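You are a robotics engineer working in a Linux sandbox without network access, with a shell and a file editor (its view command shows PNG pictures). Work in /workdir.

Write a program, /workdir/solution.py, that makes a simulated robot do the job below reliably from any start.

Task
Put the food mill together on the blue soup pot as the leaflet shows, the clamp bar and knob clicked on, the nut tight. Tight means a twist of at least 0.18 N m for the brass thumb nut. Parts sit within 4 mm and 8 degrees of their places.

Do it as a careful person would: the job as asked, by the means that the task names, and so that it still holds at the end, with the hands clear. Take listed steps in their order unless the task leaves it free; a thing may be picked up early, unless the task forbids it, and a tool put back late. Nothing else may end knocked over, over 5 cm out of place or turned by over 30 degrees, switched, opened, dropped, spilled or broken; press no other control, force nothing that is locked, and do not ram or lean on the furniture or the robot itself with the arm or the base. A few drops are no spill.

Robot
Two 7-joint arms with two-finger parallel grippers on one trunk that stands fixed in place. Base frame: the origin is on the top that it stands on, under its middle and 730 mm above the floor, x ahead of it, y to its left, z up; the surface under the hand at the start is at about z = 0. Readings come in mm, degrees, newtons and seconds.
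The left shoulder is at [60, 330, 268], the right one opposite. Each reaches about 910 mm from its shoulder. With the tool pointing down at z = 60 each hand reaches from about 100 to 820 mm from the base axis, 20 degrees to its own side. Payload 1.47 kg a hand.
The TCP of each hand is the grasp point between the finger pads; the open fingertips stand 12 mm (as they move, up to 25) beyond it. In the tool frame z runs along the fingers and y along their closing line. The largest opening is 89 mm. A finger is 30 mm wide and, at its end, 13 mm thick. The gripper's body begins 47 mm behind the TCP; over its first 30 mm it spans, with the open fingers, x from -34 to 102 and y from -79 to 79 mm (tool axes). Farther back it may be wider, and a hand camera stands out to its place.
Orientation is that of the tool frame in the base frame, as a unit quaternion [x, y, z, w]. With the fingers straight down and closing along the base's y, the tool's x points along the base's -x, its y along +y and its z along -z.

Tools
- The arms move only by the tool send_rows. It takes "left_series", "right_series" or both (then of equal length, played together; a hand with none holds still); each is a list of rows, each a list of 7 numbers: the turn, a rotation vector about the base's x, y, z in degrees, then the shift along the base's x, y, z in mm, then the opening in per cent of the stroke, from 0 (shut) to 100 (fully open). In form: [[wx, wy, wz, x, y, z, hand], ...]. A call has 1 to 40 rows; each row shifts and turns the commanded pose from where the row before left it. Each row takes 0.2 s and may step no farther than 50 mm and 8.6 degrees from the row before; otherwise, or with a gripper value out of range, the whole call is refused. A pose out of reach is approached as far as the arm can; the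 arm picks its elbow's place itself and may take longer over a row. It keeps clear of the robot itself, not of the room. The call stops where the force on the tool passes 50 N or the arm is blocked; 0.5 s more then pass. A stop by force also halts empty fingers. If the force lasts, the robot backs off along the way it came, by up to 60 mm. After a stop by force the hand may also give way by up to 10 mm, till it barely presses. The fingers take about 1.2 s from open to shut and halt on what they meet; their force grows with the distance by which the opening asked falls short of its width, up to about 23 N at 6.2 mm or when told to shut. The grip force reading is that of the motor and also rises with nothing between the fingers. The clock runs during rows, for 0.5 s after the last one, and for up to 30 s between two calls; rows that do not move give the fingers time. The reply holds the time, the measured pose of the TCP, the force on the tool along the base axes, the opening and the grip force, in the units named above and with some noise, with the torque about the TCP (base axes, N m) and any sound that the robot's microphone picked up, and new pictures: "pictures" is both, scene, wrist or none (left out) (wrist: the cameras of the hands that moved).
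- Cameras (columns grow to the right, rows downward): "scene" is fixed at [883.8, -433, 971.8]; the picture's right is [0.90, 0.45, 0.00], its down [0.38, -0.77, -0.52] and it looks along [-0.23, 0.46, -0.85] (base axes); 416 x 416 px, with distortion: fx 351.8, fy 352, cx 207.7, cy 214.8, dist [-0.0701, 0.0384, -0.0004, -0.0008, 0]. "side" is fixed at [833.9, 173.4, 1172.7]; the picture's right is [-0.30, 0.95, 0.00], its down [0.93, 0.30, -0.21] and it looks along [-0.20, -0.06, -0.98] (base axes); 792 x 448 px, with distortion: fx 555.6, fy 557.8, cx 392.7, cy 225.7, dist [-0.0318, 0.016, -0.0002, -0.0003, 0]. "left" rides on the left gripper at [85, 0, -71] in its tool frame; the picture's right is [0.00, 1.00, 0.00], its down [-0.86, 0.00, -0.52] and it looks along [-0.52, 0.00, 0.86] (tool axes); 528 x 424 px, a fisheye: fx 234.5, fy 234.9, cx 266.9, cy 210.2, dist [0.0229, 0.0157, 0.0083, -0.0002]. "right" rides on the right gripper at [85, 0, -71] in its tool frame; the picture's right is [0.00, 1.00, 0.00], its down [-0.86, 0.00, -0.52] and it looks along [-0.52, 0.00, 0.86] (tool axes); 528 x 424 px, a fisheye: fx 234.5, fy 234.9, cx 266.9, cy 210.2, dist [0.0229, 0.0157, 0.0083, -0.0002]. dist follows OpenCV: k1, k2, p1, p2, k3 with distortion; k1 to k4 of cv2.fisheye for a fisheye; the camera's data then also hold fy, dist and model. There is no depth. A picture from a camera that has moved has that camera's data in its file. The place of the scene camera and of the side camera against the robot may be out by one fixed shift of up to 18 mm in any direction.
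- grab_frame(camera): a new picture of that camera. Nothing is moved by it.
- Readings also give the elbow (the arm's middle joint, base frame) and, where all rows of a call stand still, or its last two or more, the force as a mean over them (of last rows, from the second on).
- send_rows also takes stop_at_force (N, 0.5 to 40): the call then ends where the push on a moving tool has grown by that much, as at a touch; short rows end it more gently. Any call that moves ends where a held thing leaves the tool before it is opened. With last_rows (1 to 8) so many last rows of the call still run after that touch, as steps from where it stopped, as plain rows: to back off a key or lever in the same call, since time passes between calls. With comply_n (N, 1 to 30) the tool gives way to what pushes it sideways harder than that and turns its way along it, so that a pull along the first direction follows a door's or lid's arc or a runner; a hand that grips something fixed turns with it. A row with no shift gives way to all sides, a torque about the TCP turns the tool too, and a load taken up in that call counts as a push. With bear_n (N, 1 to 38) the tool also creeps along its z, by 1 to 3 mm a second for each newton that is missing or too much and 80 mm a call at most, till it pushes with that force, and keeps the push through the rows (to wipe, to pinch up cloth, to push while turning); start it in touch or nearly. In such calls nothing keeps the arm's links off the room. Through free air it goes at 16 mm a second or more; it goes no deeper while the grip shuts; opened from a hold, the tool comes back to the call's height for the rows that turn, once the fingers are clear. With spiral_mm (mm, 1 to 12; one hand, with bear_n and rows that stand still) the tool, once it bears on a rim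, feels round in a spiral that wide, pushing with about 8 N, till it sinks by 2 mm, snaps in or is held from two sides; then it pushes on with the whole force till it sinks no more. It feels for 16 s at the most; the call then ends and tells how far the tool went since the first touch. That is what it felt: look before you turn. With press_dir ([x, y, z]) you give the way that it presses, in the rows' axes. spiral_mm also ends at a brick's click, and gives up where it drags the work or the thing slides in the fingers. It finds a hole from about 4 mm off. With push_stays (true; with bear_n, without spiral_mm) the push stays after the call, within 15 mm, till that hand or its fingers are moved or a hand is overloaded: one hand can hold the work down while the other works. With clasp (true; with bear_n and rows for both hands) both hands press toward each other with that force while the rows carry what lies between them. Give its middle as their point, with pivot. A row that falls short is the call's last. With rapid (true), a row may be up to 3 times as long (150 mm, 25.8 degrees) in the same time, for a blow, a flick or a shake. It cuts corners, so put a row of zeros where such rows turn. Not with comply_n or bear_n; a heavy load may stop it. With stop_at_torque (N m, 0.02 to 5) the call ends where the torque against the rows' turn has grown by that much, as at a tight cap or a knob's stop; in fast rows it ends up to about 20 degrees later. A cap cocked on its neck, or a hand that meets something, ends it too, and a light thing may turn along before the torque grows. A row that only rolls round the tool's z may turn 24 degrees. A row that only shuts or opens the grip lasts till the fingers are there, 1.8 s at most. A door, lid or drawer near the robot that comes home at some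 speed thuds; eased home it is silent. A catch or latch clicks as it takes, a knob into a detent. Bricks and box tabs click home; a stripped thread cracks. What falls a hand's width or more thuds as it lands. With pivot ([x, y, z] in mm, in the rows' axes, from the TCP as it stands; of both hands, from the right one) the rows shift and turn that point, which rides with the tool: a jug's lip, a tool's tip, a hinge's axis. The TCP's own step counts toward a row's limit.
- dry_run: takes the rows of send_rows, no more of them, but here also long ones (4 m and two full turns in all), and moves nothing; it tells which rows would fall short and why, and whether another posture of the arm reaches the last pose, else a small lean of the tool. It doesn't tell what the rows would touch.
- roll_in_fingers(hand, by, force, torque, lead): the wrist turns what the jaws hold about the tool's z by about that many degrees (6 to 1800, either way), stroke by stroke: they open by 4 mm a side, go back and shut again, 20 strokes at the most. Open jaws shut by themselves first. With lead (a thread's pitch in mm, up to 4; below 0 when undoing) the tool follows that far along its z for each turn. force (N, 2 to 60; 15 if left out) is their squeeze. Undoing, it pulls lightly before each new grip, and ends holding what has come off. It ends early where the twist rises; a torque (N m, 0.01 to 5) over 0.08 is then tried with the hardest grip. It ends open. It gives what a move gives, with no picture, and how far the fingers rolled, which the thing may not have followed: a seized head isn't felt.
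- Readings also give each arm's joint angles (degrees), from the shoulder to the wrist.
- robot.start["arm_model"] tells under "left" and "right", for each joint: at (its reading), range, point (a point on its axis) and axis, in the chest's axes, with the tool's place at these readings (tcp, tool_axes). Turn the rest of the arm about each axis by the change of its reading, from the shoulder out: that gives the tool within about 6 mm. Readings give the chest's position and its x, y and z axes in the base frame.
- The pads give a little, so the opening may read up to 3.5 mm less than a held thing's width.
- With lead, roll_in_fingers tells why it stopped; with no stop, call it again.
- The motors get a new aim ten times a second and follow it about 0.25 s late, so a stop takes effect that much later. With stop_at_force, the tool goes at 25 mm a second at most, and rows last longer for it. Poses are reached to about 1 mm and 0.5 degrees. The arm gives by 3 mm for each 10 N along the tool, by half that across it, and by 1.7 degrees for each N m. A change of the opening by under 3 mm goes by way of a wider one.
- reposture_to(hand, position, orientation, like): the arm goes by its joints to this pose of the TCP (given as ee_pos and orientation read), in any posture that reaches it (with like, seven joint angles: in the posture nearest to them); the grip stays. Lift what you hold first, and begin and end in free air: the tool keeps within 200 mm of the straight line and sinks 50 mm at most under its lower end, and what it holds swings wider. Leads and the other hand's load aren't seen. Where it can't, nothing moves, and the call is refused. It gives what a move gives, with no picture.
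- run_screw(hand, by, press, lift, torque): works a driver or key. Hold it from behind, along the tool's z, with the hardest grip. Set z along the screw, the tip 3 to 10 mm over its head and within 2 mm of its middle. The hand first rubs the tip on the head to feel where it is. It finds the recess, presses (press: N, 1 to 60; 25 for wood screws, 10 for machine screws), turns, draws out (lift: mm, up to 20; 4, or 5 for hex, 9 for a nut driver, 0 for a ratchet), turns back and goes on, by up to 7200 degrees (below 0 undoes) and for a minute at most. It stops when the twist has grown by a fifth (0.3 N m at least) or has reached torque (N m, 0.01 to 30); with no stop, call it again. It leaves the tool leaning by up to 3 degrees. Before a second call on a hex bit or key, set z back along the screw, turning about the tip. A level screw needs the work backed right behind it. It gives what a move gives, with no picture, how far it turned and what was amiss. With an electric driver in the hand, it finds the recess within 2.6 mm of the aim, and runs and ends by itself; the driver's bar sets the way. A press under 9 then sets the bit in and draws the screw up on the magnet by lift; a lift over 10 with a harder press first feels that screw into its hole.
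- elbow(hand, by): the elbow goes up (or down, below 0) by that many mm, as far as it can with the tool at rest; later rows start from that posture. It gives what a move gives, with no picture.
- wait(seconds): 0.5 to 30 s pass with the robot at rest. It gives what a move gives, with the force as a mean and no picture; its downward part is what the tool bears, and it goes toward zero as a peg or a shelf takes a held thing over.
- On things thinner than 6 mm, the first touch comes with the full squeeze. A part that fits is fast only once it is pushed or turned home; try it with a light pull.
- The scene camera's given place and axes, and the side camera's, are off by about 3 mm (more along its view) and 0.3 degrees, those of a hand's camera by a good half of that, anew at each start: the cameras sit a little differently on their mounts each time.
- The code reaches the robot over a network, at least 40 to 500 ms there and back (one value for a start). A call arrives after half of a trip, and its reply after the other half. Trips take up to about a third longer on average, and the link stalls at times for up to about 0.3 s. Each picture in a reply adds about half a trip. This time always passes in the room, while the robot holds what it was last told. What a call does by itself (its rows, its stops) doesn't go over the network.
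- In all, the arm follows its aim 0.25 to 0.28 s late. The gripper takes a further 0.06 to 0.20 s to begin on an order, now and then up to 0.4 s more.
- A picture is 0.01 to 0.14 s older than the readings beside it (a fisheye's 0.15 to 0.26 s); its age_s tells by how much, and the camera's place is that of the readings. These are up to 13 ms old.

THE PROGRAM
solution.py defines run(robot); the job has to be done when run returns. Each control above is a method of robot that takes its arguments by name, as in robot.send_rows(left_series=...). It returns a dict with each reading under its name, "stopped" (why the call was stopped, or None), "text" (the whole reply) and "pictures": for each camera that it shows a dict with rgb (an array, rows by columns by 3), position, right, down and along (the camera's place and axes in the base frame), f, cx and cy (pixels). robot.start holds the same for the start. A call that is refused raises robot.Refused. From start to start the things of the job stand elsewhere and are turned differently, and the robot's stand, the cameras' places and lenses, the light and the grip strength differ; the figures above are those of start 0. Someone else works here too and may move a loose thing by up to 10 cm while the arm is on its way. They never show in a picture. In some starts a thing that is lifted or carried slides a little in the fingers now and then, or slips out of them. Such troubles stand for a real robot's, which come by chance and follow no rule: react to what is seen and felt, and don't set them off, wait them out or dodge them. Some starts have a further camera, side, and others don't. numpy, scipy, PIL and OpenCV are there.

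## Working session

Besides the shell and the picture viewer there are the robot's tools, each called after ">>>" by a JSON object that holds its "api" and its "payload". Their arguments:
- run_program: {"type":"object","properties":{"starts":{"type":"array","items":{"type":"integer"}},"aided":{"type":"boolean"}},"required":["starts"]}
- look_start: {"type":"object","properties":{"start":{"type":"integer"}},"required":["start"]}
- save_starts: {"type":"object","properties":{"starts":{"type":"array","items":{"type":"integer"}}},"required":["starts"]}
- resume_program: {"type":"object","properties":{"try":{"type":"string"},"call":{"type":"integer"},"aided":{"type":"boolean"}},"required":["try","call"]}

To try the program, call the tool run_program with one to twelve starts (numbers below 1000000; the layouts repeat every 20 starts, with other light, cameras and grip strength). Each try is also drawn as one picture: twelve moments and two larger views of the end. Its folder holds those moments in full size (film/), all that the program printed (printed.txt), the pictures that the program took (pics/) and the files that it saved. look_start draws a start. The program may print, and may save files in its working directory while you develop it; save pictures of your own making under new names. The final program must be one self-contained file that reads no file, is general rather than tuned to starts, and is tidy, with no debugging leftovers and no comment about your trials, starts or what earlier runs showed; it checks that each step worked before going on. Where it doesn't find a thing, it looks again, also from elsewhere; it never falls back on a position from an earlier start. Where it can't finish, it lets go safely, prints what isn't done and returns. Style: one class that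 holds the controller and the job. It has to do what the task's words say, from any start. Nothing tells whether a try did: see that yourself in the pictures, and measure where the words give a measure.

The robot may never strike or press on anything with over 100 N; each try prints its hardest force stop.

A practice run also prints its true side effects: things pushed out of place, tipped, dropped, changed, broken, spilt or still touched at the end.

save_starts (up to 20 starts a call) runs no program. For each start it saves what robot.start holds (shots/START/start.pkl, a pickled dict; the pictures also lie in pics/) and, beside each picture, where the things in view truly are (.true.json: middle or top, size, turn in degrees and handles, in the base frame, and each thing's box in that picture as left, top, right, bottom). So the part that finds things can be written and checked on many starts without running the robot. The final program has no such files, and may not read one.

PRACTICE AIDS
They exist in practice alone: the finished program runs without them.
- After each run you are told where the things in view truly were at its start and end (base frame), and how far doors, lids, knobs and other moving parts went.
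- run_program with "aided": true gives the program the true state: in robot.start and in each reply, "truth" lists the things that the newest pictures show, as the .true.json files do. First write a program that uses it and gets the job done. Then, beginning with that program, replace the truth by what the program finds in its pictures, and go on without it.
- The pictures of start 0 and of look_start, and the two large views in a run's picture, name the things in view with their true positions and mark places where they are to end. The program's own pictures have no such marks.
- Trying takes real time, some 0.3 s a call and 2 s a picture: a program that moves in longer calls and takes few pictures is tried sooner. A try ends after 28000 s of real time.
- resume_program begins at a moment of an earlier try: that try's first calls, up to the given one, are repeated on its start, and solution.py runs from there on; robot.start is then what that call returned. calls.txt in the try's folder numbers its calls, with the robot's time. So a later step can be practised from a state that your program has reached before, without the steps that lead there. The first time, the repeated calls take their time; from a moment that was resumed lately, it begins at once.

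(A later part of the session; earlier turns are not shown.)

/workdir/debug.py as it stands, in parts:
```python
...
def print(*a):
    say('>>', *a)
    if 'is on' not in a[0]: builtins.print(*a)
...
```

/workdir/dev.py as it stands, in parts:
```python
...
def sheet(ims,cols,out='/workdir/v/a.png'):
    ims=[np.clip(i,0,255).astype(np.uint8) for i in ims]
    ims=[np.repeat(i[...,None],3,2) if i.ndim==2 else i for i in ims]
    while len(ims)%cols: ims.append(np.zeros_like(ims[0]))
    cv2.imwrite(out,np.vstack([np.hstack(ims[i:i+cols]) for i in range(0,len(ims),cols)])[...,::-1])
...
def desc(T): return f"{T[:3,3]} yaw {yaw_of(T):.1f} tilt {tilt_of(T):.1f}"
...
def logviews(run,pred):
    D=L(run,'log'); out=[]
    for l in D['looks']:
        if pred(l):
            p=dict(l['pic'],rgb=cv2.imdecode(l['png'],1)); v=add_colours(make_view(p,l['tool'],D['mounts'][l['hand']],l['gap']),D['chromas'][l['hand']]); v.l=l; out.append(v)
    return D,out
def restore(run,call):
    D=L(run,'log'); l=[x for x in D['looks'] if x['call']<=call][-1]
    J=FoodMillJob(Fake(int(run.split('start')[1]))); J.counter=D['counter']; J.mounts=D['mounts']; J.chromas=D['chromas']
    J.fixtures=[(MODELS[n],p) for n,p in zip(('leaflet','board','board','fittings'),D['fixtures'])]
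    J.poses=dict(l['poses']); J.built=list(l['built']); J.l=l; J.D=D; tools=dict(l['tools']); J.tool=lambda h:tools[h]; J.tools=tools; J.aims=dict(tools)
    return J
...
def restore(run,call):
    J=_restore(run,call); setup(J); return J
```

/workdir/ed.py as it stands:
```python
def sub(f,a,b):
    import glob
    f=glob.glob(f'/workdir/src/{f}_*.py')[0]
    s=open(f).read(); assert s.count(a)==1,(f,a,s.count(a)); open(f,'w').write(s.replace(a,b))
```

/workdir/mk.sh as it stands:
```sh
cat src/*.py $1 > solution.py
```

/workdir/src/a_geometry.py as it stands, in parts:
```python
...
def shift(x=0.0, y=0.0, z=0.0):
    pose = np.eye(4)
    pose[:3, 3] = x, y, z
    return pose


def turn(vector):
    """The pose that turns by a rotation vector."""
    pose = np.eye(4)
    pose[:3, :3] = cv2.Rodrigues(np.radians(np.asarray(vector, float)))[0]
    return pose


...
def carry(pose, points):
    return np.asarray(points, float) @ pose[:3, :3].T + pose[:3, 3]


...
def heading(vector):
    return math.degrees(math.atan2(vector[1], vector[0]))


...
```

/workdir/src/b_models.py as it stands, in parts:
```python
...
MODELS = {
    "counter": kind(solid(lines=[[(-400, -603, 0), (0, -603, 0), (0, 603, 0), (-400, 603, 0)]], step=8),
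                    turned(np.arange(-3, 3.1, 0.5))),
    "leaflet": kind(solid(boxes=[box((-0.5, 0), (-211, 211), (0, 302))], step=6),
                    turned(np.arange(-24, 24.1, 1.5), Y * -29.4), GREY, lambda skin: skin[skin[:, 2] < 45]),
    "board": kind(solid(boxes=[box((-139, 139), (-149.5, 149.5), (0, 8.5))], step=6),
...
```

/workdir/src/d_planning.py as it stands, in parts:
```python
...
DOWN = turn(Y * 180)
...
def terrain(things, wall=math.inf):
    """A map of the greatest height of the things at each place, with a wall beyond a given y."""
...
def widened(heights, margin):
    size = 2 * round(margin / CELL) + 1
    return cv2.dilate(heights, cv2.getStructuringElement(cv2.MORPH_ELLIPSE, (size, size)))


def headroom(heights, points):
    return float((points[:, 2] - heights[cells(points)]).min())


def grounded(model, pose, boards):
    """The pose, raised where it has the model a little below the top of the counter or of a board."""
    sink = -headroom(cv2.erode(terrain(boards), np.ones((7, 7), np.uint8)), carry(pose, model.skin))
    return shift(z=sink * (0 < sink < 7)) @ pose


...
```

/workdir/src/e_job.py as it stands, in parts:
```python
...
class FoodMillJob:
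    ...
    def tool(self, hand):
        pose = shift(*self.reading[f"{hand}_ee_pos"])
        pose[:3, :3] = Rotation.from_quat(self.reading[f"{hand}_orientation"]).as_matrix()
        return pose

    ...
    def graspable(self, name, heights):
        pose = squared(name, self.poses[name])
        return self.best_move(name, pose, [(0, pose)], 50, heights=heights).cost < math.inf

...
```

```bash
cd /workdir; cat > t69.py <<'EOF'
from dev import *
from multiprocessing import Pool
J=restore('038_start65',126); P=pickle.load(open('/tmp/P.pkl','rb')); J.poses['paddle']=grounded(MODELS['paddle'],P,J.fixtures[1:3])
name='paddle'
pot, rest = J.poses["pot"], J.heights(name, *J.built)
away = (pot[:3, 3] - carry(J.poses[name], MODELS[name].middle)) * (1, 1, 0)
mill = [(MODELS[each], J.poses[each]) for each in J.built]
skin, wide = np.vstack([carry(at, model.skin) for model, at in mill]), widened(rest, 10)
print('no mill',J.graspable(name,rest),heading(away))
def f(a):
    length,swerve=a
    step = carry(turn(Z * (heading(away) + swerve)), X * length)
    heights = np.maximum(rest, terrain([(model, shift(*step) @ at) for model, at in mill]))
    return a,round(min(headroom(wide, skin + step * share) for share in (0.5, 1))), J.graspable(name, heights)
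with Pool(2) as Q:
    for r in Q.map(f,list(itertools.product((85,120,150),(0,25,-25,50,-50)))): print(r)
EOF
python t69.py
```

```text
no mill True -30.543896530330993
((85, 0), 0, False)
((85, 25), 0, False)
((85, -25), 0, False)
((85, 50), -13, False)
((85, -50), 0, False)
((120, 0), 0, False)
((120, 25), -32, np.True_)
((120, -25), -9, False)
((120, 50), -39, np.True_)
((120, -50), -9, False)
((150, 0), -20, False)
((150, 25), -39, np.True_)
((150, -25), -9, False)
((150, 50), -39, np.True_)
((150, -50), -9, False)
```

```bash
cd /workdir; python - <<'EOF'
from ed import sub
sub('e','itertools.product((55, 85), (0, 25','itertools.product((55, 85, 120), (0, 25')
EOF
sh mk.sh debug.py; python -c "import solution" && echo ok
```

```text
ok
```

>>> {"api": "run_program", "payload": {"starts": [86,70,71,72,73,74,75,76,77,78,79]}}

```text
start 86: the simulator could not run this start; take another

start 70: the simulator could not run this start; take another

start 71: the program ran to its end; ended at 3003 s after 877 calls; force stops 0; side effects: mill crank on the floor; picture: runs/039_start71/film.png
truly, at the start (base frame, mm): enamel soup pot middle [566.0, 69.0, 45.0], turned 6.0 degrees; mill hopper middle [488.0, -266.0, 44.0], turned -88.0 degrees; sieve disc middle [413.0, 188.0, 22.0], turned 2.0 degrees; mill paddle middle [404.0, 455.0, 65.0], turned -75.0 degrees; coil spring middle [709.0, -239.0, 15.0], turned -145.0 degrees; crank arm middle [685.0, 387.0, 21.0], turned 112.0 degrees; clamp bar middle [567.0, 293.0, 25.0], turned -172.0 degrees; brass thumb nut middle [693.0, -347.0, 8.0], turned 44.0 degrees; crank knob middle [439.0, 61.0, 19.0], turned -50.0 degrees; leaflet middle [214.0, 67.0, 133.0], turned 94.0 degrees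; beech board middle [533.0, -254.0, 5.0], turned 92.0 degrees; beech board middle [530.0, 340.0, 15.0], turned 90.0 degrees
truly, at the end (base frame, mm): enamel soup pot middle [566.0, 69.0, 45.0], turned 6.0 degrees; mill hopper middle [605.0, 57.0, 105.0], turned -16.0 degrees; sieve disc middle [566.0, 68.0, 87.0], turned 12.0 degrees; mill paddle middle [567.0, 68.0, 133.0], turned -106.0 degrees; coil spring middle [567.0, 69.0, 124.0], turned -137.0 degrees; crank arm middle [805.0, 375.0, -720.0], turned 146.0 degrees; clamp bar middle [566.0, 69.0, 147.0], turned 164.0 degrees; brass thumb nut middle [693.0, -347.0, 8.0], turned 44.0 degrees; crank knob middle [439.0, 61.0, 19.0], turned -50.0 degrees; beech board middle [533.0, -254.0, 5.0], turned 92.0 degrees; beech board middle [530.0, 340.0, 15.0], turned 90.0 degrees
The crank slipped out of the fingers.
Stopped: the crank won't go in its place. Not done: putting the crank on, putting the nut on, putting the knob on, tightening the nut, setting the mill true.

start 72: the program did not end by itself; ended at 96 s after 45 calls; force stops 0; side effects: none; picture: runs/039_start72/film.png
truly, at the start (base frame, mm): enamel soup pot middle [466.0, 54.0, 45.0], turned 91.0 degrees; mill hopper middle [418.0, -332.0, 44.0], turned -170.0 degrees; sieve disc middle [435.0, 302.0, 22.0], turned -169.0 degrees; mill paddle middle [532.0, 483.0, 65.0], turned -156.0 degrees; coil spring middle [676.0, -61.0, 15.0], turned -73.0 degrees; crank arm middle [598.0, 159.0, 18.0], turned -15.0 degrees; clamp bar middle [694.0, 200.0, 16.0], turned 94.0 degrees; brass thumb nut middle [475.0, -124.0, 17.0], turned -61.0 degrees; crank knob middle [440.0, -187.0, 28.0], turned 29.0 degrees;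 beech board middle [524.0, -268.0, 5.0], turned 97.0 degrees; beech board middle [525.0, 334.0, 15.0], turned 89.0 degrees; leaflet middle [208.0, 33.0, 133.0], turned 103.0 degrees
truly, at the end (base frame, mm): enamel soup pot middle [466.0, 54.0, 45.0], turned 91.0 degrees; mill hopper middle [418.0, -332.0, 44.0], turned -170.0 degrees; sieve disc middle [435.0, 302.0, 22.0], turned -169.0 degrees; mill paddle middle [532.0, 483.0, 65.0], turned -156.0 degrees; coil spring middle [676.0, -61.0, 15.0], turned -73.0 degrees; crank arm middle [598.0, 159.0, 18.0], turned -15.0 degrees; clamp bar middle [694.0, 200.0, 16.0], turned 94.0 degrees; brass thumb nut middle [475.0, -124.0, 17.0], turned -61.0 degrees; crank knob middle [440.0, -187.0, 28.0], turned 29.0 degrees; beech board middle [525.0, 334.0, 15.0], turned 89.0 degrees; leaflet middle [208.0, 33.0, 133.0], turned 103.0 degrees; beech board middle [524.0, -268.0, 5.0], turned 97.0 degrees

start 73: the program ran to its end; ended at 1485 s after 421 calls; force stops 0; side effects: none; picture: runs/039_start73/film.png
truly, at the start (base frame, mm): enamel soup pot middle [447.0, 53.0, 45.0], turned 86.0 degrees; mill hopper middle [449.0, -292.0, 44.0], turned -94.0 degrees; sieve disc middle [447.0, 231.0, 22.0], turned -97.0 degrees; mill paddle middle [376.0, 474.0, 58.0], turned -18.0 degrees; coil spring middle [645.0, -431.0, 10.0], turned -4.0 degrees; crank arm middle [647.0, 171.0, 20.0], turned -36.0 degrees; clamp bar middle [572.0, 304.0, 25.0], turned -93.0 degrees; brass thumb nut middle [700.0, -44.0, 8.0], turned 83.0 degrees; crank knob middle [555.0, -13.0, 19.0], turned 174.0 degrees; leaflet middle [217.0, 23.0, 133.0], turned 82.0 degrees; beech board middle [521.0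, -247.0, 5.0], turned 88.0 degrees; beech board middle [541.0, 350.0, 15.0], turned 86.0 degrees
truly, at the end (base frame, mm): enamel soup pot middle [447.0, 53.0, 45.0], turned 86.0 degrees; mill hopper middle [487.0, 64.0, 105.0], turned 15.0 degrees; sieve disc middle [448.0, 54.0, 87.0], turned -105.0 degrees; mill paddle middle [448.0, 54.0, 133.0], turned -78.0 degrees; coil spring middle [448.0, 53.0, 124.0], turned 47.0 degrees; crank arm middle [457.0, 24.0, 180.0], turned -73.0 degrees; clamp bar middle [448.0, 53.0, 147.0], turned 16.0 degrees; brass thumb nut middle [448.0, 54.0, 187.0], turned -24.0 degrees; crank knob middle [466.0, -6.0, 189.0], turned -179.0 degrees; beech board middle [521.0, -247.0, 5.0], turned 88.0 degrees; beech board middle [541.0, 350.0, 15.0], turned 86.0 degrees
The nut is tight.
The food mill is put together.

start 74: the program ran to its end; ended at 1543 s after 440 calls; force stops 0; side effects: none; picture: runs/039_start74/film.png
truly, at the start (base frame, mm): enamel soup pot middle [608.0, 63.0, 45.0], turned 150.0 degrees; mill hopper middle [474.0, -348.0, 44.0], turned 94.0 degrees; sieve disc middle [426.0, 105.0, 13.0], turned -85.0 degrees; mill paddle middle [383.0, 478.0, 65.0], turned 117.0 degrees; coil spring middle [579.0, -155.0, 24.0], turned -84.0 degrees; crank arm middle [703.0, 276.0, 15.0], turned -110.0 degrees; clamp bar middle [563.0, 350.0, 25.0], turned 93.0 degrees; brass thumb nut middle [697.0, -330.0, 8.0], turned 74.0 degrees; crank knob middle [598.0, -310.0, 28.0], turned 80.0 degrees; leaflet middle [240.0, 18.0, 133.0], turned 92.0 degrees; beech board middle [518.0, 347.0, 15.0], turned 93.0 degrees; beech board middle [512.0, -284.0, 5.0], turned 95.0 degrees
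truly, at the end (base frame, mm): enamel soup pot middle [608.0, 64.0, 45.0], turned 150.0 degrees; mill hopper middle [647.0, 75.0, 105.0], turned 15.0 degrees; sieve disc middle [607.0, 65.0, 87.0], turned -86.0 degrees; mill paddle middle [606.0, 65.0, 133.0], turned -77.0 degrees; coil spring middle [605.0, 66.0, 124.0], turned -126.0 degrees; crank arm middle [616.0, 36.0, 180.0], turned -71.0 degrees; clamp bar middle [608.0, 65.0, 147.0], turned -164.0 degrees; brass thumb nut middle [606.0, 65.0, 187.0], turned -75.0 degrees; crank knob middle [627.0, 6.0, 189.0], turned 119.0 degrees; beech board middle [512.0, -284.0, 5.0], turned 95.0 degrees; beech board middle [518.0, 347.0, 15.0], turned 93.0 degrees
The nut is tight.
The food mill is put together.

start 75: the program ran to its end; ended at 1463 s after 453 calls; force stops 0; side effects: none; picture: runs/039_start75/film.png
truly, at the start (base frame, mm): enamel soup pot middle [447.0, 8.0, 45.0], turned -130.0 degrees; mill hopper middle [424.0, -318.0, 44.0], turned -101.0 degrees; sieve disc middle [414.0, 229.0, 22.0], turned 19.0 degrees; mill paddle middle [639.0, 356.0, 63.0], turned 9.0 degrees; coil spring middle [541.0, -348.0, 24.0], turned -23.0 degrees; crank arm middle [607.0, 45.0, 15.0], turned 116.0 degrees; clamp bar middle [370.0, 386.0, 20.0], turned -30.0 degrees; brass thumb nut middle [665.0, -147.0, 8.0], turned -87.0 degrees; crank knob middle [597.0, -75.0, 19.0], turned -147.0 degrees; leaflet middle [176.0, -34.0, 133.0], turned 86.0 degrees; beech board middle [485.0, 323.0, 15.0], turned 96.0 degrees; beech board middle [470.0, -316.0, 5.0], turned 79.0 degrees
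truly, at the end (base frame, mm): enamel soup pot middle [447.0, 8.0, 45.0], turned -130.0 degrees; mill hopper middle [411.0, 27.0, 105.0], turned 151.0 degrees; sieve disc middle [446.0, 7.0, 87.0], turned 22.0 degrees; mill paddle middle [446.0, 6.0, 133.0], turned 60.0 degrees; coil spring middle [446.0, 6.0, 124.0], turned -19.0 degrees; crank arm middle [459.0, 34.0, 180.0], turned 65.0 degrees; clamp bar middle [446.0, 7.0, 147.0], turned -29.0 degrees; brass thumb nut middle [446.0, 6.0, 187.0], turned 169.0 degrees; crank knob middle [472.0, 63.0, 189.0], turned -140.0 degrees; beech board middle [470.0, -316.0, 5.0], turned 79.0 degrees; beech board middle [485.0, 323.0, 15.0], turned 96.0 degrees
The nut is tight.
The food mill is put together.

start 76: the program ran to its end; ended at 1461 s after 440 calls; force stops 0; side effects: none; picture: runs/039_start76/film.png
truly, at the start (base frame, mm): enamel soup pot middle [504.0, 54.0, 45.0], turned -94.0 degrees; mill hopper middle [491.0, -271.0, 44.0], turned -6.0 degrees; sieve disc middle [523.0, 467.0, 22.0], turned 92.0 degrees; mill paddle middle [336.0, 496.0, 58.0], turned 0.0 degrees; coil spring middle [642.0, -51.0, 15.0], turned -107.0 degrees; crank arm middle [718.0, -32.0, 15.0], turned -95.0 degrees; clamp bar middle [610.0, 275.0, 20.0], turned -30.0 degrees; brass thumb nut middle [366.0, 140.0, 8.0], turned -140.0 degrees; crank knob middle [543.0, -448.0, 19.0], turned -141.0 degrees; leaflet middle [229.0, 141.0, 133.0], turned 92.0 degrees; beech board middle [538.0, -260.0, 5.0], turned 82.0 degrees; beech board middle [509.0, 390.0, 15.0], turned 88.0 degrees
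truly, at the end (base frame, mm): enamel soup pot middle [504.0, 54.0, 45.0], turned -94.0 degrees; mill hopper middle [544.0, 51.0, 105.0], turned -3.0 degrees; sieve disc middle [504.0, 54.0, 87.0], turned 82.0 degrees; mill paddle middle [504.0, 55.0, 133.0], turned -97.0 degrees; coil spring middle [504.0, 55.0, 124.0], turned -130.0 degrees; crank arm middle [503.0, 24.0, 180.0], turned -92.0 degrees; clamp bar middle [504.0, 54.0, 147.0], turned -3.0 degrees; brass thumb nut middle [504.0, 55.0, 187.0], turned 102.0 degrees; crank knob middle [502.0, -7.0, 189.0], turned -143.0 degrees; beech board middle [509.0, 390.0, 15.0], turned 88.0 degrees; beech board middle [538.0, -260.0, 5.0], turned 82.0 degrees
The nut is tight.
The food mill is put together.

start 77: the program ran to its end; ended at 1358 s after 414 calls; force stops 0; side effects: none; picture: runs/039_start77/film.png
truly, at the start (base frame, mm): enamel soup pot middle [583.0, -75.0, 45.0], turned 6.0 degrees; mill hopper middle [551.0, -495.0, 44.0], turned -93.0 degrees; sieve disc middle [468.0, 126.0, 22.0], turned -114.0 degrees; mill paddle middle [427.0, 278.0, 65.0], turned -89.0 degrees; coil spring middle [706.0, -478.0, 15.0], turned 41.0 degrees; crank arm middle [685.0, 142.0, 24.0], turned -4.0 degrees; clamp bar middle [603.0, 341.0, 25.0], turned -34.0 degrees; brass thumb nut middle [371.0, -122.0, 8.0], turned -128.0 degrees; crank knob middle [684.0, 52.0, 19.0], turned -106.0 degrees; beech board middle [547.0, 265.0, 15.0], turned 98.0 degrees; leaflet middle [225.0, -2.0, 133.0], turned 90.0 degrees; beech board middle [519.0, -367.0, 5.0], turned 87.0 degrees
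truly, at the end (base frame, mm): enamel soup pot middle [583.0, -75.0, 45.0], turned 6.0 degrees; mill hopper middle [535.0, 387.0, 44.0], turned 139.0 degrees; sieve disc middle [564.0, 361.0, 26.0], turned -135.0 degrees; mill paddle middle [565.0, 361.0, 72.0], turned 46.0 degrees; coil spring middle [565.0, 361.0, 63.0], turned 29.0 degrees; crank arm middle [685.0, 142.0, 24.0], turned -4.0 degrees; clamp bar middle [566.0, 361.0, 86.0], turned -42.0 degrees; brass thumb nut middle [371.0, -122.0, 8.0], turned -128.0 degrees; crank knob middle [684.0, 52.0, 19.0], turned -106.0 degrees; beech board middle [519.0, -367.0, 5.0], turned 87.0 degrees; beech board middle [547.0, 265.0, 15.0], turned 98.0 degrees
The disc slipped out of the fingers.
Stopped: the bar is nowhere to be seen. Not done: putting the bar on, putting the crank on, putting the nut on, putting the knob on, tightening the nut, setting the mill true.

start 78: the simulator could not run this start; take another

start 79: the simulator could not run this start; take another
```

```bash
cd /workdir; uptime; free -m; ps aux --sort=-%cpu | head -8 | cut -c1-200; df -h /workdir /tmp | cat; ls -la --time-style=full-iso runs | grep 039; tail -qn1 runs/039_*/trace.txt | cut -c1-200; tail -qn1 runs/038_*/trace.txt | cut -c1-200
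```

```text
 05:17:24 up 12:59,  0 users,  load average: 0.49, 0.49, 1.59
               total        used        free      shared  buff/cache   available
Mem:            3987         411        3477          13         348        3575
Swap:              0           0           0
USER       PID %CPU %MEM    VSZ   RSS TTY      STAT START   TIME COMMAND
root         1  0.6  0.3  68464 14000 ?        S<Ll Dec21   5:15 /process_api --firecracker-init --addr 0.0.0.0:2024 --max-ws-buffer-size 32768 --block-local-connections --log-vsock-port 5002 --contro
root     29425  0.5  0.0      0     0 ?        I    04:37   0:12 [kdamond.0]
root        48  0.3  0.0      0     0 ?        S    Dec21   2:20 [kswapd0]
root     26818  0.0  0.0      0     0 ?        I    04:49   0:00 [kworker/0:2-virtio_vsock]
root        26  0.0  0.0      0     0 ?        I<   Dec21   0:14 [kworker/1:0H-kblockd]
root     11552  0.0  0.0      0     0 ?        I    05:00   0:00 [kworker/1:2-virtio_vsock]
Filesystem      Size  Used Avail Use% Mounted on
/dev/vda        252G  5.9G   76G   8% /
/dev/vda        252G  5.9G   76G   8% /
drwxr-xr-x   2 agent agent 4096 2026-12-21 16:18:10.603909577 +0000 006_start8
drwxr-xr-x   2 agent agent 4096 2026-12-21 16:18:10.603909577 +0000 007_start8
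drwxr-xr-x   2 agent agent 4096 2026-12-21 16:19:01.403911328 +0000 014_start0
drwxr-xr-x   2 agent agent 4096 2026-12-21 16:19:22.019912039 +0000 018_start5
drwxr-xr-x   4 agent agent 4096 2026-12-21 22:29:52.273039134 +0000 030_start14
drwxr-xr-x   4 agent agent 4096 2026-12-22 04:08:51.737740121 +0000 039_start70
drwxr-xr-x   4 agent agent 4096 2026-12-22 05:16:31.301880031 +0000 039_start71
drwxr-xr-x   4 agent agent 4096 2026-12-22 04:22:04.505767443 +0000 039_start72
drwxr-xr-x   4 agent agent 4096 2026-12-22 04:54:23.825834280 +0000 039_start73
drwxr-xr-x   4 agent agent 4096 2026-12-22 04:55:27.029836459 +0000 039_start74
drwxr-xr-x   4 agent agent 4096 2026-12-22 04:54:59.233835501 +0000 039_start75
drwxr-xr-x   4 agent agent 4096 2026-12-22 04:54:22.989834252 +0000 039_start76
drwxr-xr-x   4 agent agent 4096 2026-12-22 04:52:21.387542523 +0000 039_start77
drwxr-xr-x   4 agent agent 4096 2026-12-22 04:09:09.701740740 +0000 039_start78
drwxr-xr-x   4 agent agent 4096 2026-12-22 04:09:36.497741663 +0000 039_start79
drwxr-xr-x   4 agent agent 4096 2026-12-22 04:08:52.349740142 +0000 039_start86
692s #213 >> The crank is on.
3003s #877 END ['pot', 'hopper', 'disc', 'paddle', 'spring', 'bar'] cpu 792 elbow-wall 206 j1 -5.1 steps 129
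96s #45   track True [0.66] [-0.   0.5  0.1] 
1485s #421 END ['pot', 'hopper', 'disc', 'paddle', 'spring', 'bar', 'crank', 'nut', 'knob'] cpu 252 elbow-wall 290 j1 -0.9 steps 7
1543s #440 END ['pot', 'hopper', 'disc', 'paddle', 'spring', 'bar', 'crank', 'nut', 'knob'] cpu 229 elbow-wall 279 j1 -5.1 steps 10
1463s #453 END ['pot', 'hopper', 'disc', 'paddle', 'spring', 'bar', 'crank', 'nut', 'knob'] cpu 252 elbow-wall 222 j1 -8.6 steps 20
1461s #440 END ['pot', 'hopper', 'disc', 'paddle', 'spring', 'bar', 'crank', 'nut', 'knob'] cpu 222 elbow-wall 277 j1 -11.8 steps 15
1358s #414 END ['pot', 'hopper', 'disc', 'paddle', 'spring'] cpu 400 elbow-wall 174 j1 4.4 steps 19
517s #161 >> The paddle is on.
575s #161 search spring 0.49  [663.8 127.6  -1. ] y-156.7 t0.0 
623s #198   track True [0.53] [0. 0. 0.] 
1180s #526 END ['pot', 'hopper', 'disc', 'paddle', 'spring', 'bar', 'crank', 'nut', 'knob'] cpu 237 elbow-wall 363 j1 -28.5 steps 25
1038s #469 END ['pot', 'hopper', 'disc', 'paddle', 'spring', 'bar', 'crank', 'nut', 'knob'] cpu 199 elbow-wall 229 j1 -0.9 steps 14
1114s #494 END ['pot', 'hopper', 'disc', 'paddle', 'spring', 'bar', 'crank', 'nut', 'knob'] cpu 180 elbow-wall 200 j1 -7.4 steps 16
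1095s #463 END ['pot', 'hopper', 'disc', 'paddle', 'spring', 'bar', 'crank', 'nut', 'knob'] cpu 185 elbow-wall 202 j1 -31.5 steps 10
917s #428 END ['pot', 'hopper', 'disc', 'paddle', 'spring', 'bar', 'crank', 'nut', 'knob'] cpu 160 elbow-wall 158 j1 20.2 steps 19
1205s #405 END ['pot', 'hopper', 'disc', 'paddle'] cpu 820 elbow-wall 232 j1 -24.5 steps 25
485s #252 END ['pot', 'hopper', 'disc', 'paddle', 'spring', 'bar', 'crank', 'nut'] cpu 184 elbow-wall 194 j1 1.8 steps 11
919s #420 END ['pot', 'hopper', 'disc', 'paddle', 'spring', 'bar', 'crank', 'nut', 'knob'] cpu 179 elbow-wall 334 j1 0.7 steps 12
1114s #466 END ['pot', 'hopper', 'disc', 'paddle', 'spring', 'bar', 'crank', 'nut', 'knob'] cpu 174 elbow-wall 298 j1 -10.5 steps 9
1060s #485 END ['pot', 'hopper', 'disc', 'paddle', 'spring', 'bar', 'crank', 'nut', 'knob'] cpu 189 elbow-wall 269 j1 -7.3 steps 16
```

```bash
cd /workdir; ls -la runs/039_start72; cat runs/039_start72/printed.txt | tail; cat runs/039_start72/trace.txt | cut -c1-200; tail -50 runs/039_start72/calls.txt
```

```text
total 1140
drwxr-xr-x   4 agent agent    4096 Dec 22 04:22 .
drwxr-xr-x 128 agent agent    4096 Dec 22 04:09 ..
-rw-r--r--   1 agent agent     936 Jan  1  1970 calls.txt
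drwxr-xr-x   2 agent agent    4096 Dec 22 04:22 film
-rw-r--r--   1 agent agent 1029361 Jan  1  1970 film.png
drwxr-xr-x   2 agent agent    4096 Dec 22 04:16 pics
-rw-r--r--   1 agent agent       0 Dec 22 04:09 printed.txt
-rw-r--r--   1 agent agent  107536 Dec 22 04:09 solution.py
-rw-r--r--   1 agent agent     686 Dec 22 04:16 trace.txt
8s #8     steer left 7 [  80.  -49.  -45.  127.  -32.   92. -134.] -> [  25.  -30.  -10.  130.   -5.   80. -163.]
13s #13     steer right 5 [  78.  -46.  -54.  120.  -35.   91. -146.] -> [  40.  -25.  -33.  122.  -14.   79. -167.]
24s #19 survey (0,)
24s #19 DRAWN [465.9  53.8   0. ] y0.0 t0.0 [ 0. -0. -0.]
56s #21     steer left 2 [   4.    9.  -19.   96.    3.   75. -106.] -> [  18.   10.  -35.   96.    6.   76. -108.]
70s #30 search hopper 0.30  [ 457.3 -323.9    8.7] y80.8 t0.0 
70s #30 APPROACH hopper None
83s #37     steer right 4 [ 42. -20. -35. 120. -14.  80. -48.] -> [  8. -16.  -6. 120.  -4.  79. -56.]
96s #45 survey (0,)
96s #45   track True [0.66] [-0.   0.5  0.1] 
1 0.8 s send_rows
2 2.2 s reposture_to
3 3.1 s reposture_to
4 4.1 s reposture_to
5 5.1 s reposture_to
6 6.0 s reposture_to
7 7.0 s reposture_to
8 8.0 s reposture_to
9 9.2 s reposture_to
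10 10.2 s reposture_to
11 11.1 s reposture_to
12 12.1 s reposture_to
13 13.1 s reposture_to
14 16.0 s send_rows
15 16.8 s send_rows
16 19.4 s send_rows
17 20.9 s send_rows
18 23.5 s send_rows
19 24.4 s send_rows
20 55.5 s reposture_to
21 56.5 s reposture_to
22 58.0 s send_rows
23 59.4 s send_rows
24 61.1 s send_rows
25 62.9 s send_rows
26 65.3 s send_rows
27 67.0 s send_rows
28 67.8 s send_rows
29 69.6 s send_rows
30 70.4 s send_rows
31 75.2 s send_rows
32 76.9 s send_rows
33 78.6 s send_rows
34 80.0 s reposture_to
35 81.0 s reposture_to
36 82.0 s reposture_to
37 82.9 s reposture_to
38 84.5 s send_rows
39 85.4 s send_rows
40 88.0 s send_rows
41 88.8 s send_rows
42 91.4 s send_rows
43 92.9 s send_rows
44 94.9 s send_rows
45 95.7 s send_rows
```

```bash
cd /workdir; dmesg 2>&1 | grep -i 'oom\|killed' | tail -8 | cut -c1-220; grep -v steer runs/039_start77/trace.txt | cut -c1-200 | head -90
```

```text
16s #12 survey (0,)
16s #12 DRAWN [582.7 -75.1   0. ] y0.0 t0.0 [ 0.  0. -0.]
57s #20 search hopper 0.63  [ 552.7 -454.9    8.8] y-92.8 t0.0 
57s #20 APPROACH hopper right final=True cost 18.1 w6 gap 22 grip [-27.5  75.7  60.5] pitch 18 goalyaw 165 j [   4   46  -17   68    4   83 -119]
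80s #27   grip True moved(tool) [0.6 5.1 2.5] [-3.4  0.8 -0.5] [0.47, 0.27, 0.47, 0.18] gap 5.8 
80s #27 pick_up True gap 5.8
92s #33   grip True moved(tool) [ 0.   0.4 -0. ] [-0.3 -0.   0.1] [0.42, 0.38, 0.24, 0.26] gap 5.8 
92s #33   track True [0.66] [-0.1  0.5 -0.1] 
99s #37     guarded False left [0.4 0.1 2.5] F [0.7, 0.2, -3.0] part [583.  -74.5  68.7] y165.0 t0.0
99s #37 lower True [583.  -74.5  68.7] y165.0 t0.0 aim [582.6 -74.5  70.3] y165.0 t0.0
111s #43 SITS hopper False [0.48, 0.48] [582.6 -74.6  70.8] y165.3 t0.9 off [-0.  -0.   0.5] 
144s #55 SITS hopper True [0.61, 0.61] [583.2 -75.9  70.8] y164.2 t0.3 off [ 0.6 -1.4  0.5] 
144s #55 >> The hopper is on.
161s #60 search disc 0.75  [468.2 125.7   9. ] y30.0 t0.0 
161s #60 APPROACH disc right final=True cost 5.5 w11.6 gap 27.6 grip [ 0. -0. 29.] pitch 0 goalyaw 180 j [ 47  36   1  90  -1  54 -85]
182s #67   grip True moved(tool) [-0.1  0.5  1.3] [-0.6 -0.4 -0.4] [0.68, 0.68, 0.65, 0.68] gap 12.4 
182s #67 pick_up True gap 12.4
187s #68    ! stopped in row 8 (right hand): the held thing left the tool; the commanded pose is now the measured one
189s #69 >> The disc slipped out of the fingers.
194s #71 set down
275s #102 survey (0,)
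275s #102   track True [0.57] [0. 0. 0.] 
275s #102 search disc 0.80  [464.5 126.3   7.3] y-0.0 t0.0 
275s #102 search paddle 0.65  [427.  279.1   7.4] y-89.2 t0.0 
275s #102 search bar 0.72  [602.7 341.8   7. ] y146.5 t0.0 
275s #102 search knob 0.53  [683.2  51.8  -0. ] y-0.0 t0.0 
275s #102 search nut 0.73  [ 370.4 -123.1   -2.4] y0.0 t0.0 
275s #102 search crank 0.56  [654.2 143.7   8.7] y-3.9 t0.0 
275s #102 search spring 0.61  [ 705.2 -476.7   -1. ] y-18.9 t0.0 
275s #102 search disc 0.80  [464.5 126.3   7.3] y-0.0 t0.0 
322s #109 search disc 0.68  [463.8 124.9   6.1] y-0.0 t0.0 
322s #109 APPROACH disc right final=True cost 5.4 w11.6 gap 27.6 grip [ 0. -0. 29.] pitch 0 goalyaw 165 j [ 52  35  -4  91   3  54 -40]
349s #116   grip True moved(tool) [ 0.8 -0.3  1.1] [ 0.   0.1 -0.4] [0.6, 0.59, 0.59, 0.61] gap 11.8 
349s #116 pick_up True gap 11.8
363s #121   grip True moved(tool) [ 0.1 -0.1 -0.6] [0.6 0.5 0.1] [0.62, 0.61, 0.54, 0.55] gap 11.6 
363s #121   track True [0.53] [0. 0. 0.] 
363s #121   measure hopper True [0.55] [583.6 -76.3  70.2] y164.2 t0.2 
376s #125     guarded False left [ 0.7 -0.   4.5] F [-0.2, 0.1, 0.7] part [584.3 -76.3  73.3] y165.1 t0.2
376s #125 lower True [584.3 -76.3  73.3] y165.1 t0.2 aim [583.6 -76.3  72.8] y165.0 t0.2
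390s #131   track True [0.42] [0. 0. 0.] 
390s #131 SITS disc True [0.49, 0.49] [583.4 -77.1  73.6] y165.0 t2.7 off [-0.4 -0.9  0.8] 
390s #131 >> The disc is on.
413s #140 search paddle 0.67  [427.  278.7   7.6] y-89.4 t0.0 
413s #140 APPROACH paddle left final=True cost 4.5 w12.4 gap 28.4 grip [ 0.  -0.  77.5] pitch 0 goalyaw 74 j [ 22 -12 -14 145  -4  47 -93]
435s #147   grip True moved(tool) [-0.2 -0.1 -0.1] [ 0.1 -0.1 -0.2] [0.66, 0.66, 0.66, 0.65] gap 12.2 
435s #147 pick_up True gap 12.2
457s #154   grip True moved(tool) [0.1 0.  0.1] [ 0.   0.3 -0. ] [0.55, 0.55, 0.54, 0.55] gap 12.2 
457s #154   track True [0.35] [0. 0. 0.] 
457s #154   measure disc True [0.37] [582.3 -76.9  72.5] y164.8 t0.1 
471s #158     guarded False left [1.1 0.7 3.8] F [-0.7, -0.4, -1.8] part [583.1 -76.   75.8] y73.6 t0.4
471s #158 lower True [583.1 -76.   75.8] y73.6 t0.4 aim [582.3 -76.9  76. ] y73.8 t0.1
485s #164   track True [0.39] [0. 0. 0.] 
485s #164 SITS paddle True [0.62, 0.62] [583.3 -76.   76. ] y73.7 t0.2 off [ 1.4  0.6 -0. ] 
485s #164 >> The paddle is on.
522s #174 search spring 0.47  [ 706.  -477.7   -1. ] y-116.2 t0.0 
522s #174 APPROACH spring right final=True cost 6.0 w19.6 gap 35.6 grip [-0.  -0.  29.1] pitch 0 goalyaw -180 j [   3   49  -24   72   21   63 -115]
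548s #181   grip True moved(tool) [-0.  -0.4  0. ] [ 0.1 -0.  -0. ] [0.47, 0.46, 0.47, 0.4] gap 20.0 
548s #181 pick_up True gap 20.0
566s #187   grip True moved(tool) [ 0.  -0.1  0.3] [ 0.  -0.  -0.1] [0.47, 0.4, 0.46, 0.37] gap 19.8 
566s #187   track True [0.39] [0. 0. 0.] 
566s #187   blade 73.7 
566s #187   measure paddle True [0.17, 0.12, 0.11] [583.7 -75.9  76. ] y73.7 t0.0 
623s #195 lower True [584.1 -75.9 115.6] y-179.9 t0.2 aim [583.7 -75.9 119. ] y-180.0 t0.0
636s #201   track True [0.36] [0. 0. 0.] 
636s #201 SITS spring True [0.52, 0.48] [582.5 -76.7 107.1] y-180.0 t2.3 off [-1.3 -0.6  0.1] 
636s #201 >> The spring is on.
664s #213 search bar 0.78  [602.4 341.6   7.5] y146.5 t0.0 
664s #213 APPROACH bar left final=True cost 7.1 w26.6 gap 42.6 grip [ 2.3  0.  33.2] pitch 10 goalyaw 164 j [ 12  18 -16 121  20  35 -52]
682s #220   grip True moved(tool) [ 0.3 -0.3  0.6] [-0.1 -0.2  0.1] [0.83, 0.83, 0.82, 0.83] gap 26.6 
682s #220 pick_up True gap 26.6
698s #226   grip True moved(tool) [-0.   0.1  0.2] [-0.2  0.1 -0. ] [0.84, 0.83, 0.83, 0.82] gap 26.6 
698s #226   track True [0.41] [0. 0. 0.] 
698s #226   blade 73.5 
698s #226   measure paddle True [0.14, 0.13, 0.13] [583.4 -75.9  76.1] y73.5 t0.5 
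721s #236     guarded False left [-0.3 -0.8  5.7] F [-0.7, 0.1, 1.3] part [582.4 -78.6 129.8] y163.7 t0.3
721s #236 lower True [582.4 -78.6 129.8] y163.7 t0.3 aim [582.5 -77.7 128.1] y164.0 t0.0
724s #237     guarded False left [ 0.4 -0.2 14. ] F [-1.0, 0.8, 1.3] part [582.8 -78.8 129.8] y163.7 t0.3
727s #238     guarded False left [ 0.   0.  20.9] F [0.2, -0.1, 1.1] part [582.9 -79.  129.7] y163.7 t0.6
731s #239     guarded False left [-0.2 -0.3 28.1] F [-1.5, -0.1, 1.4] part [582.5 -79.3 129.8] y163.7 t0.4
735s #240    ! heard: snap
744s #244   grip True moved(tool) [ 0.  -0.1 -0.3] [ 0.2 -0.3  0.1] [0.8, 0.79, 0.79, 0.79] gap 26.6 
744s #244   track False [0.11] [0. 0. 0.] 
755s #248   grip True moved(tool) [-0. -0. -0.] [ 0.1 -0.   0. ] [0.8, 0.79, 0.79, 0.79] gap 26.6 
755s #248   track False [0.16] [0. 0. 0.] 
767s #252   grip True moved(tool) [0. 0. 0.] [-0.  0.  0.] [0.8, 0.79, 0.79, 0.79] gap 26.6 
767s #252   track False [0.11] [0. 0. 0.] 
780s #256   grip False moved(tool) [0. 0. 0.] [ 0.  0. -0.] [0.12, 0.13, 0.18, 0.14] gap 26.6 
782s #257     guarded False left [ 8.6  5.1 23.5] F [-1.1, 1.0, -1.5] part [612.1 346.6  52.1] y146.6 t1.8
784s #258     guarded False left [ 8.4  3.7 55.1] F [-1.0, -0.4, -4.4] part [611.8 345.1  51.7] y146.6 t1.7
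788s #260 set down
```

```bash
cd /workdir; grep -v steer runs/039_start71/trace.txt | cut -c1-200 | sed -n '/The bar is on/,$p' | head -50; for s in 86 70 78 79; do echo == $s; grep -v steer runs/039_start$s/trace.txt | cut -c1-200 | head -14; done
```

```text
588s #177 >> The bar is on.
621s #187 search crank 0.62  [693.6 360.    1.7] y112.7 t13.8 
621s #187 APPROACH crank left final=True cost 24.1 w7.6 gap 23.6 grip [59.3  4.6 31.9] pitch 20 goalyaw -106 j [  11   37  -16   90   -8   54 -126]
689s #194   grip True moved(tool) [4.8 2.9 0.3] [ 1.7 -0.5  6. ] [0.41, 0.59, 0.26, 0.57] gap 7.9 
689s #194 pick_up True gap 7.9
694s #195    ! heard: thud
694s #195    ! stopped in row 9 (left hand): the held thing left the tool; the commanded pose is now the measured one
696s #196 >> The crank slipped out of the fingers.
701s #198 set down
768s #222 survey (0,)
768s #222   track True [0.52] [0. 0. 0.] 
768s #222 search knob 0.57  [439.8  60.3  -0.5] y-0.0 t0.0 
768s #222 search nut 0.70  [ 692.5 -346.8   -3.5] y-0.0 t0.0 
768s #222 search crank 0.43  [ 242.7 -143.3    8.9] y-1.0 t73.9 
821s #237   track True [0.52] [0. 0. 0.] 
821s #237 search crank 0.33  [733.7 302.1  15.8] y-80.6 t71.6 
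821s #237 search crank 0.46  [549.5 -24.3  15.7] y135.9 t91.8 
821s #237 search crank 0.43 76 [549.8 -23.5  15.3] y136.0 t90.9 
821s #237 search crank 0.43 92 [549.8 -23.5  15.3] y136.0 t90.9 
821s #237 search crank 0.43 144 [549.8 -23.5  15.3] y136.0 t90.9 
863s #242 search crank 0.05  [621.3  18.9   8.4] y-99.3 t22.7 
863s #242 APPROACH crank None
944s #270 survey (0,)
944s #270   track True [0.51] [0. 0. 0.] 
944s #270 search knob 0.59  [439.8  60.   -0.8] y-0.0 t0.0 
944s #270 search nut 0.72  [ 692.8 -347.2   -2.5] y0.0 t0.0 
944s #270 search crank 0.36  [ 264.9 -143.     8.7] y6.5 t75.2 
1005s #287   track True [0.51] [0. 0. 0.] 
1005s #287 search crank 0.36  [ 264.1 -142.2    6.1] y5.6 t73.1 
1005s #287 search crank 0.45  [551.  -19.   15.3] y135.1 t91.0 
1005s #287 search crank 0.44 76 [551.  -18.   14.5] y135.3 t89.6 
1005s #287 search crank 0.44 92 [551.  -18.   14.5] y135.3 t89.6 
1005s #287 search crank 0.44 144 [551.  -18.   14.5] y135.3 t89.6 
1048s #292 search crank 0.08  [614.4 -37.1  16.4] y78.9 t89.3 
1048s #292 APPROACH crank None
1135s #323 survey (0,)
1135s #323   track True [0.53] [0. 0. 0.] 
1135s #323 search knob 0.63  [439.6  60.   -0.7] y-0.0 t0.0 
1135s #323 search nut 0.72  [ 692.2 -347.1   -1.5] y-0.0 t0.0 
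1135s #323 search crank 0.36  [ 264.7 -142.9    7.6] y-0.7 t85.3 
1191s #338   track True [0.52] [0. 0. 0.] 
1191s #338 search crank 0.38  [ 264.7 -140.3    5.3] y0.5 t74.1 
1191s #338 search crank 0.38  [ 264.3 -140.3    5.3] y1.9 t72.6 
1191s #338 search crank 0.38 76 [ 263.8 -140.4    5.7] y2.8 t72.5 
1191s #338 search crank 0.38 92 [ 263.  -140.4    5.7] y3.5 t72.5 
1191s #338 search crank 0.38 144 [ 262.6 -140.6    6. ] y4.3 t72.5 
1255s #351 search crank 0.16  [424.6 -95.3  15.6] y-107.6 t155.3 
1255s #351 APPROACH crank None
1335s #380 survey (0,)
1335s #380   track True [0.51] [0. 0. 0.] 
== 86
16s #10 survey (0,)
72s #26   track True [0.77] [ 0.8 -0.5  0.3] 
110s #49   track True [0.08] [-26.8 -13.7   0. ] 
110s #49 DRAWN [642.4 -43.5   0.3] y0.0 t0.0 [-0. -0.  0.]
144s #55 search hopper 0.65  [ 484.4 -310.1    9.3] y-89.8 t0.0 
144s #55 APPROACH hopper right final=True cost 45.0 w6 gap 22 grip [51.8 61.7 60.5] pitch 18 goalyaw -135 j [ -8  24  -1 101  10  71 -63]
159s #62   grip True moved(tool) [-0.1  3.5  1.4] [-2.5 -0.2  0.1] [0.45, 0.29, 0.47, 0.17] gap 5.1 
159s #62 pick_up True gap 5.1
178s #68   grip True moved(tool) [1.  2.  1.5] [-1.2  0.8 -0.1] [0.49, 0.31, 0.42, 0.19] gap 5.1 
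178s #68   track True [0.7] [-0.4  0.3 -0. ] 
190s #72     guarded False left [0.2 0.5 3. ] F [-0.1, 0.0, -2.4] part [642.2 -42.9  69.1] y-135.0 t0.1
190s #72 lower True [642.2 -42.9  69.1] y-135.0 t0.1 aim [642.  -43.3  70.3] y-135.0 t0.0
207s #78 SITS hopper True [0.54, 0.54] [642.4 -42.9  69.7] y-134.8 t0.2 off [ 0.3  0.3 -0.6] 
207s #78 >> The hopper is on.
== 70
13s #7 survey (0,)
13s #7 DRAWN [627.1 -37.9   0. ] y0.0 t0.0 [ 0.  0. -0.]
57s #15 search hopper 0.53  [ 496.7 -369.5    9.1] y-93.0 t0.0 
57s #15 APPROACH hopper right final=True cost 18.4 w6 gap 22 grip [-27.5  75.7  60.5] pitch 18 goalyaw 180 j [  23   35  -29   89   10   77 -114]
85s #22   grip True moved(tool) [0.5 5.6 3.4] [-3.4  0.7 -0.5] [0.48, 0.21, 0.48, 0.19] gap 5.7 
85s #22 pick_up True gap 5.7
99s #28   grip True moved(tool) [ 0.   0.7 -0.4] [-0.4 -0.   0.2] [0.39, 0.42, 0.26, 0.25] gap 5.7 
99s #28   track True [0.68] [-0.9  1.2  0.2] 
103s #30     guarded True left [-1.9 -0.1  1.9] F [0.4, -0.2, -1.4] part [624.1 -36.9  95.1] y-179.9 t0.1
107s #32     guarded False left [ 1.  -0.3  2.8] F [0.1, -0.5, -1.6] part [627.  -37.1  69. ] y-179.9 t0.1
107s #32 lower True [627.  -37.1  69. ] y-179.9 t0.1 aim [626.2 -36.7  70.3] y180.0 t0.0
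118s #38 SITS hopper True [0.52, 0.52] [626.6 -37.   70.3] y179.6 t0.3 off [ 0.4 -0.3 -0. ] 
118s #38 >> The hopper is on.
128s #43 search disc 0.76  [444.4 107.3   6.8] y-0.0 t0.0 
== 78
18s #12 survey (0,)
81s #32   track True [0.74] [-1.3 -0.4  0.1] 
100s #42 DRAWN [639.6 -46.3   0.1] y-0.0 t0.0 [-0. -0.  0.]
132s #48 search hopper 0.52  [ 471.8 -403.6    8.2] y177.6 t0.0 
132s #48 APPROACH hopper right final=True cost 23.7 w6 gap 22 grip [ 27.5 -75.7  60.5] pitch 18 goalyaw -135 j [ 12  -8  -1 146 -27  43  12]
149s #55   grip True moved(tool) [ 0.9 -5.2  2.2] [3.3 0.8 0.2] [0.23, 0.46, 0.17, 0.39] gap 5.7 
149s #55 pick_up True gap 5.7
170s #61   grip True moved(tool) [-0.  -0.4 -0.4] [ 0.1 -0.  -0. ] [0.47, 0.48, 0.26, 0.25] gap 5.7 
170s #61   track True [0.72] [-0.3 -1.1 -0.4] 
185s #65     guarded False left [-0.2 -0.1  2.5] F [-0.6, -0.6, -1.4] part [638.9 -47.8  68.7] y-135.1 t0.1
185s #65 lower True [638.9 -47.8  68.7] y-135.1 t0.1 aim [639.3 -47.5  70.3] y-135.0 t0.0
201s #71 SITS hopper True [0.52, 0.52] [639.  -47.5  69.8] y-135.3 t0.4 off [-0.3 -0.  -0.5] 
201s #71 >> The hopper is on.
224s #76 search disc 0.69  [485.6  71.3   3.6] y-0.0 t5.7 
== 79
15s #9 survey (0,)
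15s #9 DRAWN [505.4  31.7   0. ] y0.0 t0.0 [ 0. -0. -0.]
58s #17 search hopper 0.40  [ 539.  -339.3    8.7] y-132.4 t0.0 
58s #17 APPROACH hopper right final=True cost 17.7 w6 gap 22 grip [-51.8  61.7  60.5] pitch 18 goalyaw -165 j [  9  43 -15  72  10  84 -94]
76s #24   grip True moved(tool) [1.1 5.1 2.4] [-3.5  1.  -0.1] [0.44, 0.19, 0.45, 0.19] gap 5.1 
76s #24 pick_up True gap 5.1
97s #30   grip True moved(tool) [ 0.2  0.6 -0.5] [-0.2  0.1 -0.1] [0.42, 0.4, 0.25, 0.27] gap 5.1 
97s #30   track True [0.71] [-0.4  0.3 -0.3] 
110s #34     guarded False left [0.2 0.8 2.6] F [-0.8, -0.6, -2.5] part [505.   32.9  69.1] y-165.0 t0.2
110s #34 lower True [505.   32.9  69.1] y-165.0 t0.2 aim [505.   32.   70.3] y-165.0 t0.0
126s #40 SITS hopper True [0.48, 0.48] [505.4  32.2  69.7] y-164.8 t0.4 off [ 0.4  0.2 -0.6] 
126s #40 >> The hopper is on.
162s #49 search disc 0.77  [463.8 216.5   8.5] y-0.0 t0.0 
162s #49 APPROACH disc left final=True cost 5.5 w11.6 gap 27.6 grip [-0. -0. 29.] pitch 0 goalyaw 30 j [  32    3  -16  138    1   38 -106]
```

```bash
cd /workdir; head -12 runs/039_start86/trace.txt | cut -c1-200; sed -n 24,50p runs/039_start86/calls.txt 2>/dev/null | tr '\n' ';'; ls runs/039_start86 runs/039_start86/pics | head -60; cat > t70.py <<'EOF'
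from dev import *
D,V=logviews('039_start71',lambda l:186<=l['call']<=197)
print([(v.l['call'],v.l['hand'],desc(v.tool@DOWN)) for v in V]); print(desc(D['counter']))
sheet([v.rgb[:380] for v in V],3)
EOF
python t70.py; sed -n 188,197p runs/039_start71/calls.txt
```

```text
5s #4     steer right 3 [  64.  -30.  -25.  120.  -12.   88. -138.] -> [  38.  -26.   -7.  120.   -3.   86. -147.]
16s #10 survey (0,)
72s #26   track True [0.77] [ 0.8 -0.5  0.3] 
110s #49   track True [0.08] [-26.8 -13.7   0. ] 
110s #49 DRAWN [642.4 -43.5   0.3] y0.0 t0.0 [-0. -0.  0.]
144s #55 search hopper 0.65  [ 484.4 -310.1    9.3] y-89.8 t0.0 
144s #55 APPROACH hopper right final=True cost 45.0 w6 gap 22 grip [51.8 61.7 60.5] pitch 18 goalyaw -135 j [ -8  24  -1 101  10  71 -63]
159s #62   grip True moved(tool) [-0.1  3.5  1.4] [-2.5 -0.2  0.1] [0.45, 0.29, 0.47, 0.17] gap 5.1 
159s #62 pick_up True gap 5.1
178s #68   grip True moved(tool) [1.  2.  1.5] [-1.2  0.8 -0.1] [0.49, 0.31, 0.42, 0.19] gap 5.1 
178s #68   track True [0.7] [-0.4  0.3 -0. ] 
190s #72     guarded False left [0.2 0.5 3. ] F [-0.1, 0.0, -2.4] part [642.2 -42.9  69.1] y-135.0 t0.1
runs/039_start86:
pics
printed.txt
solution.py
trace.txt

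runs/039_start86/pics:
000_left.json
000_left.png
000_right.json
000_right.png
000_scene.json
000_scene.png
000_side.json
000_side.png
001_left.json
001_left.png
001_right.json
001_right.png
007_left.json
007_left.png
007_right.json
007_right.png
009_left.json
009_left.png
009_right.json
009_right.png
012_left.json
012_left.png
012_right.json
012_right.png
022_right.json
022_right.png
028_right.json
028_right.png
033_right.json
033_right.png
052_right.json
052_right.png
057_right.json
057_right.png
062_right.json
062_right.png
067_right.json
067_right.png
069_right.json
069_right.png
078_right.json
078_right.png
083_right.json
083_right.png
086_right.json
086_right.png
096_right.json
096_right.png
098_right.json
098_right.png
103_right.json
103_right.png
106_right.json
[(187, 'left', '[672.7 395.8  92.8] yaw 50.5 tilt 15.9'), (194, 'left', '[674.3 412.4  65.5] yaw 50.6 tilt 16.2'), (196, 'left', '[645.1 343.5 106.9] yaw 81.4 tilt 12.8')]
[738.    64.66  -0.  ] yaw 0.1 tilt 0.0
188 641.4 s send_rows
189 643.7 s send_rows
190 647.3 s send_rows
191 649.7 s send_rows
192 655.8 s send_rows
193 687.3 s send_rows
194 689.2 s send_rows
195 693.6 s send_rows
196 695.5 s send_rows
197 698.3 s send_rows
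```

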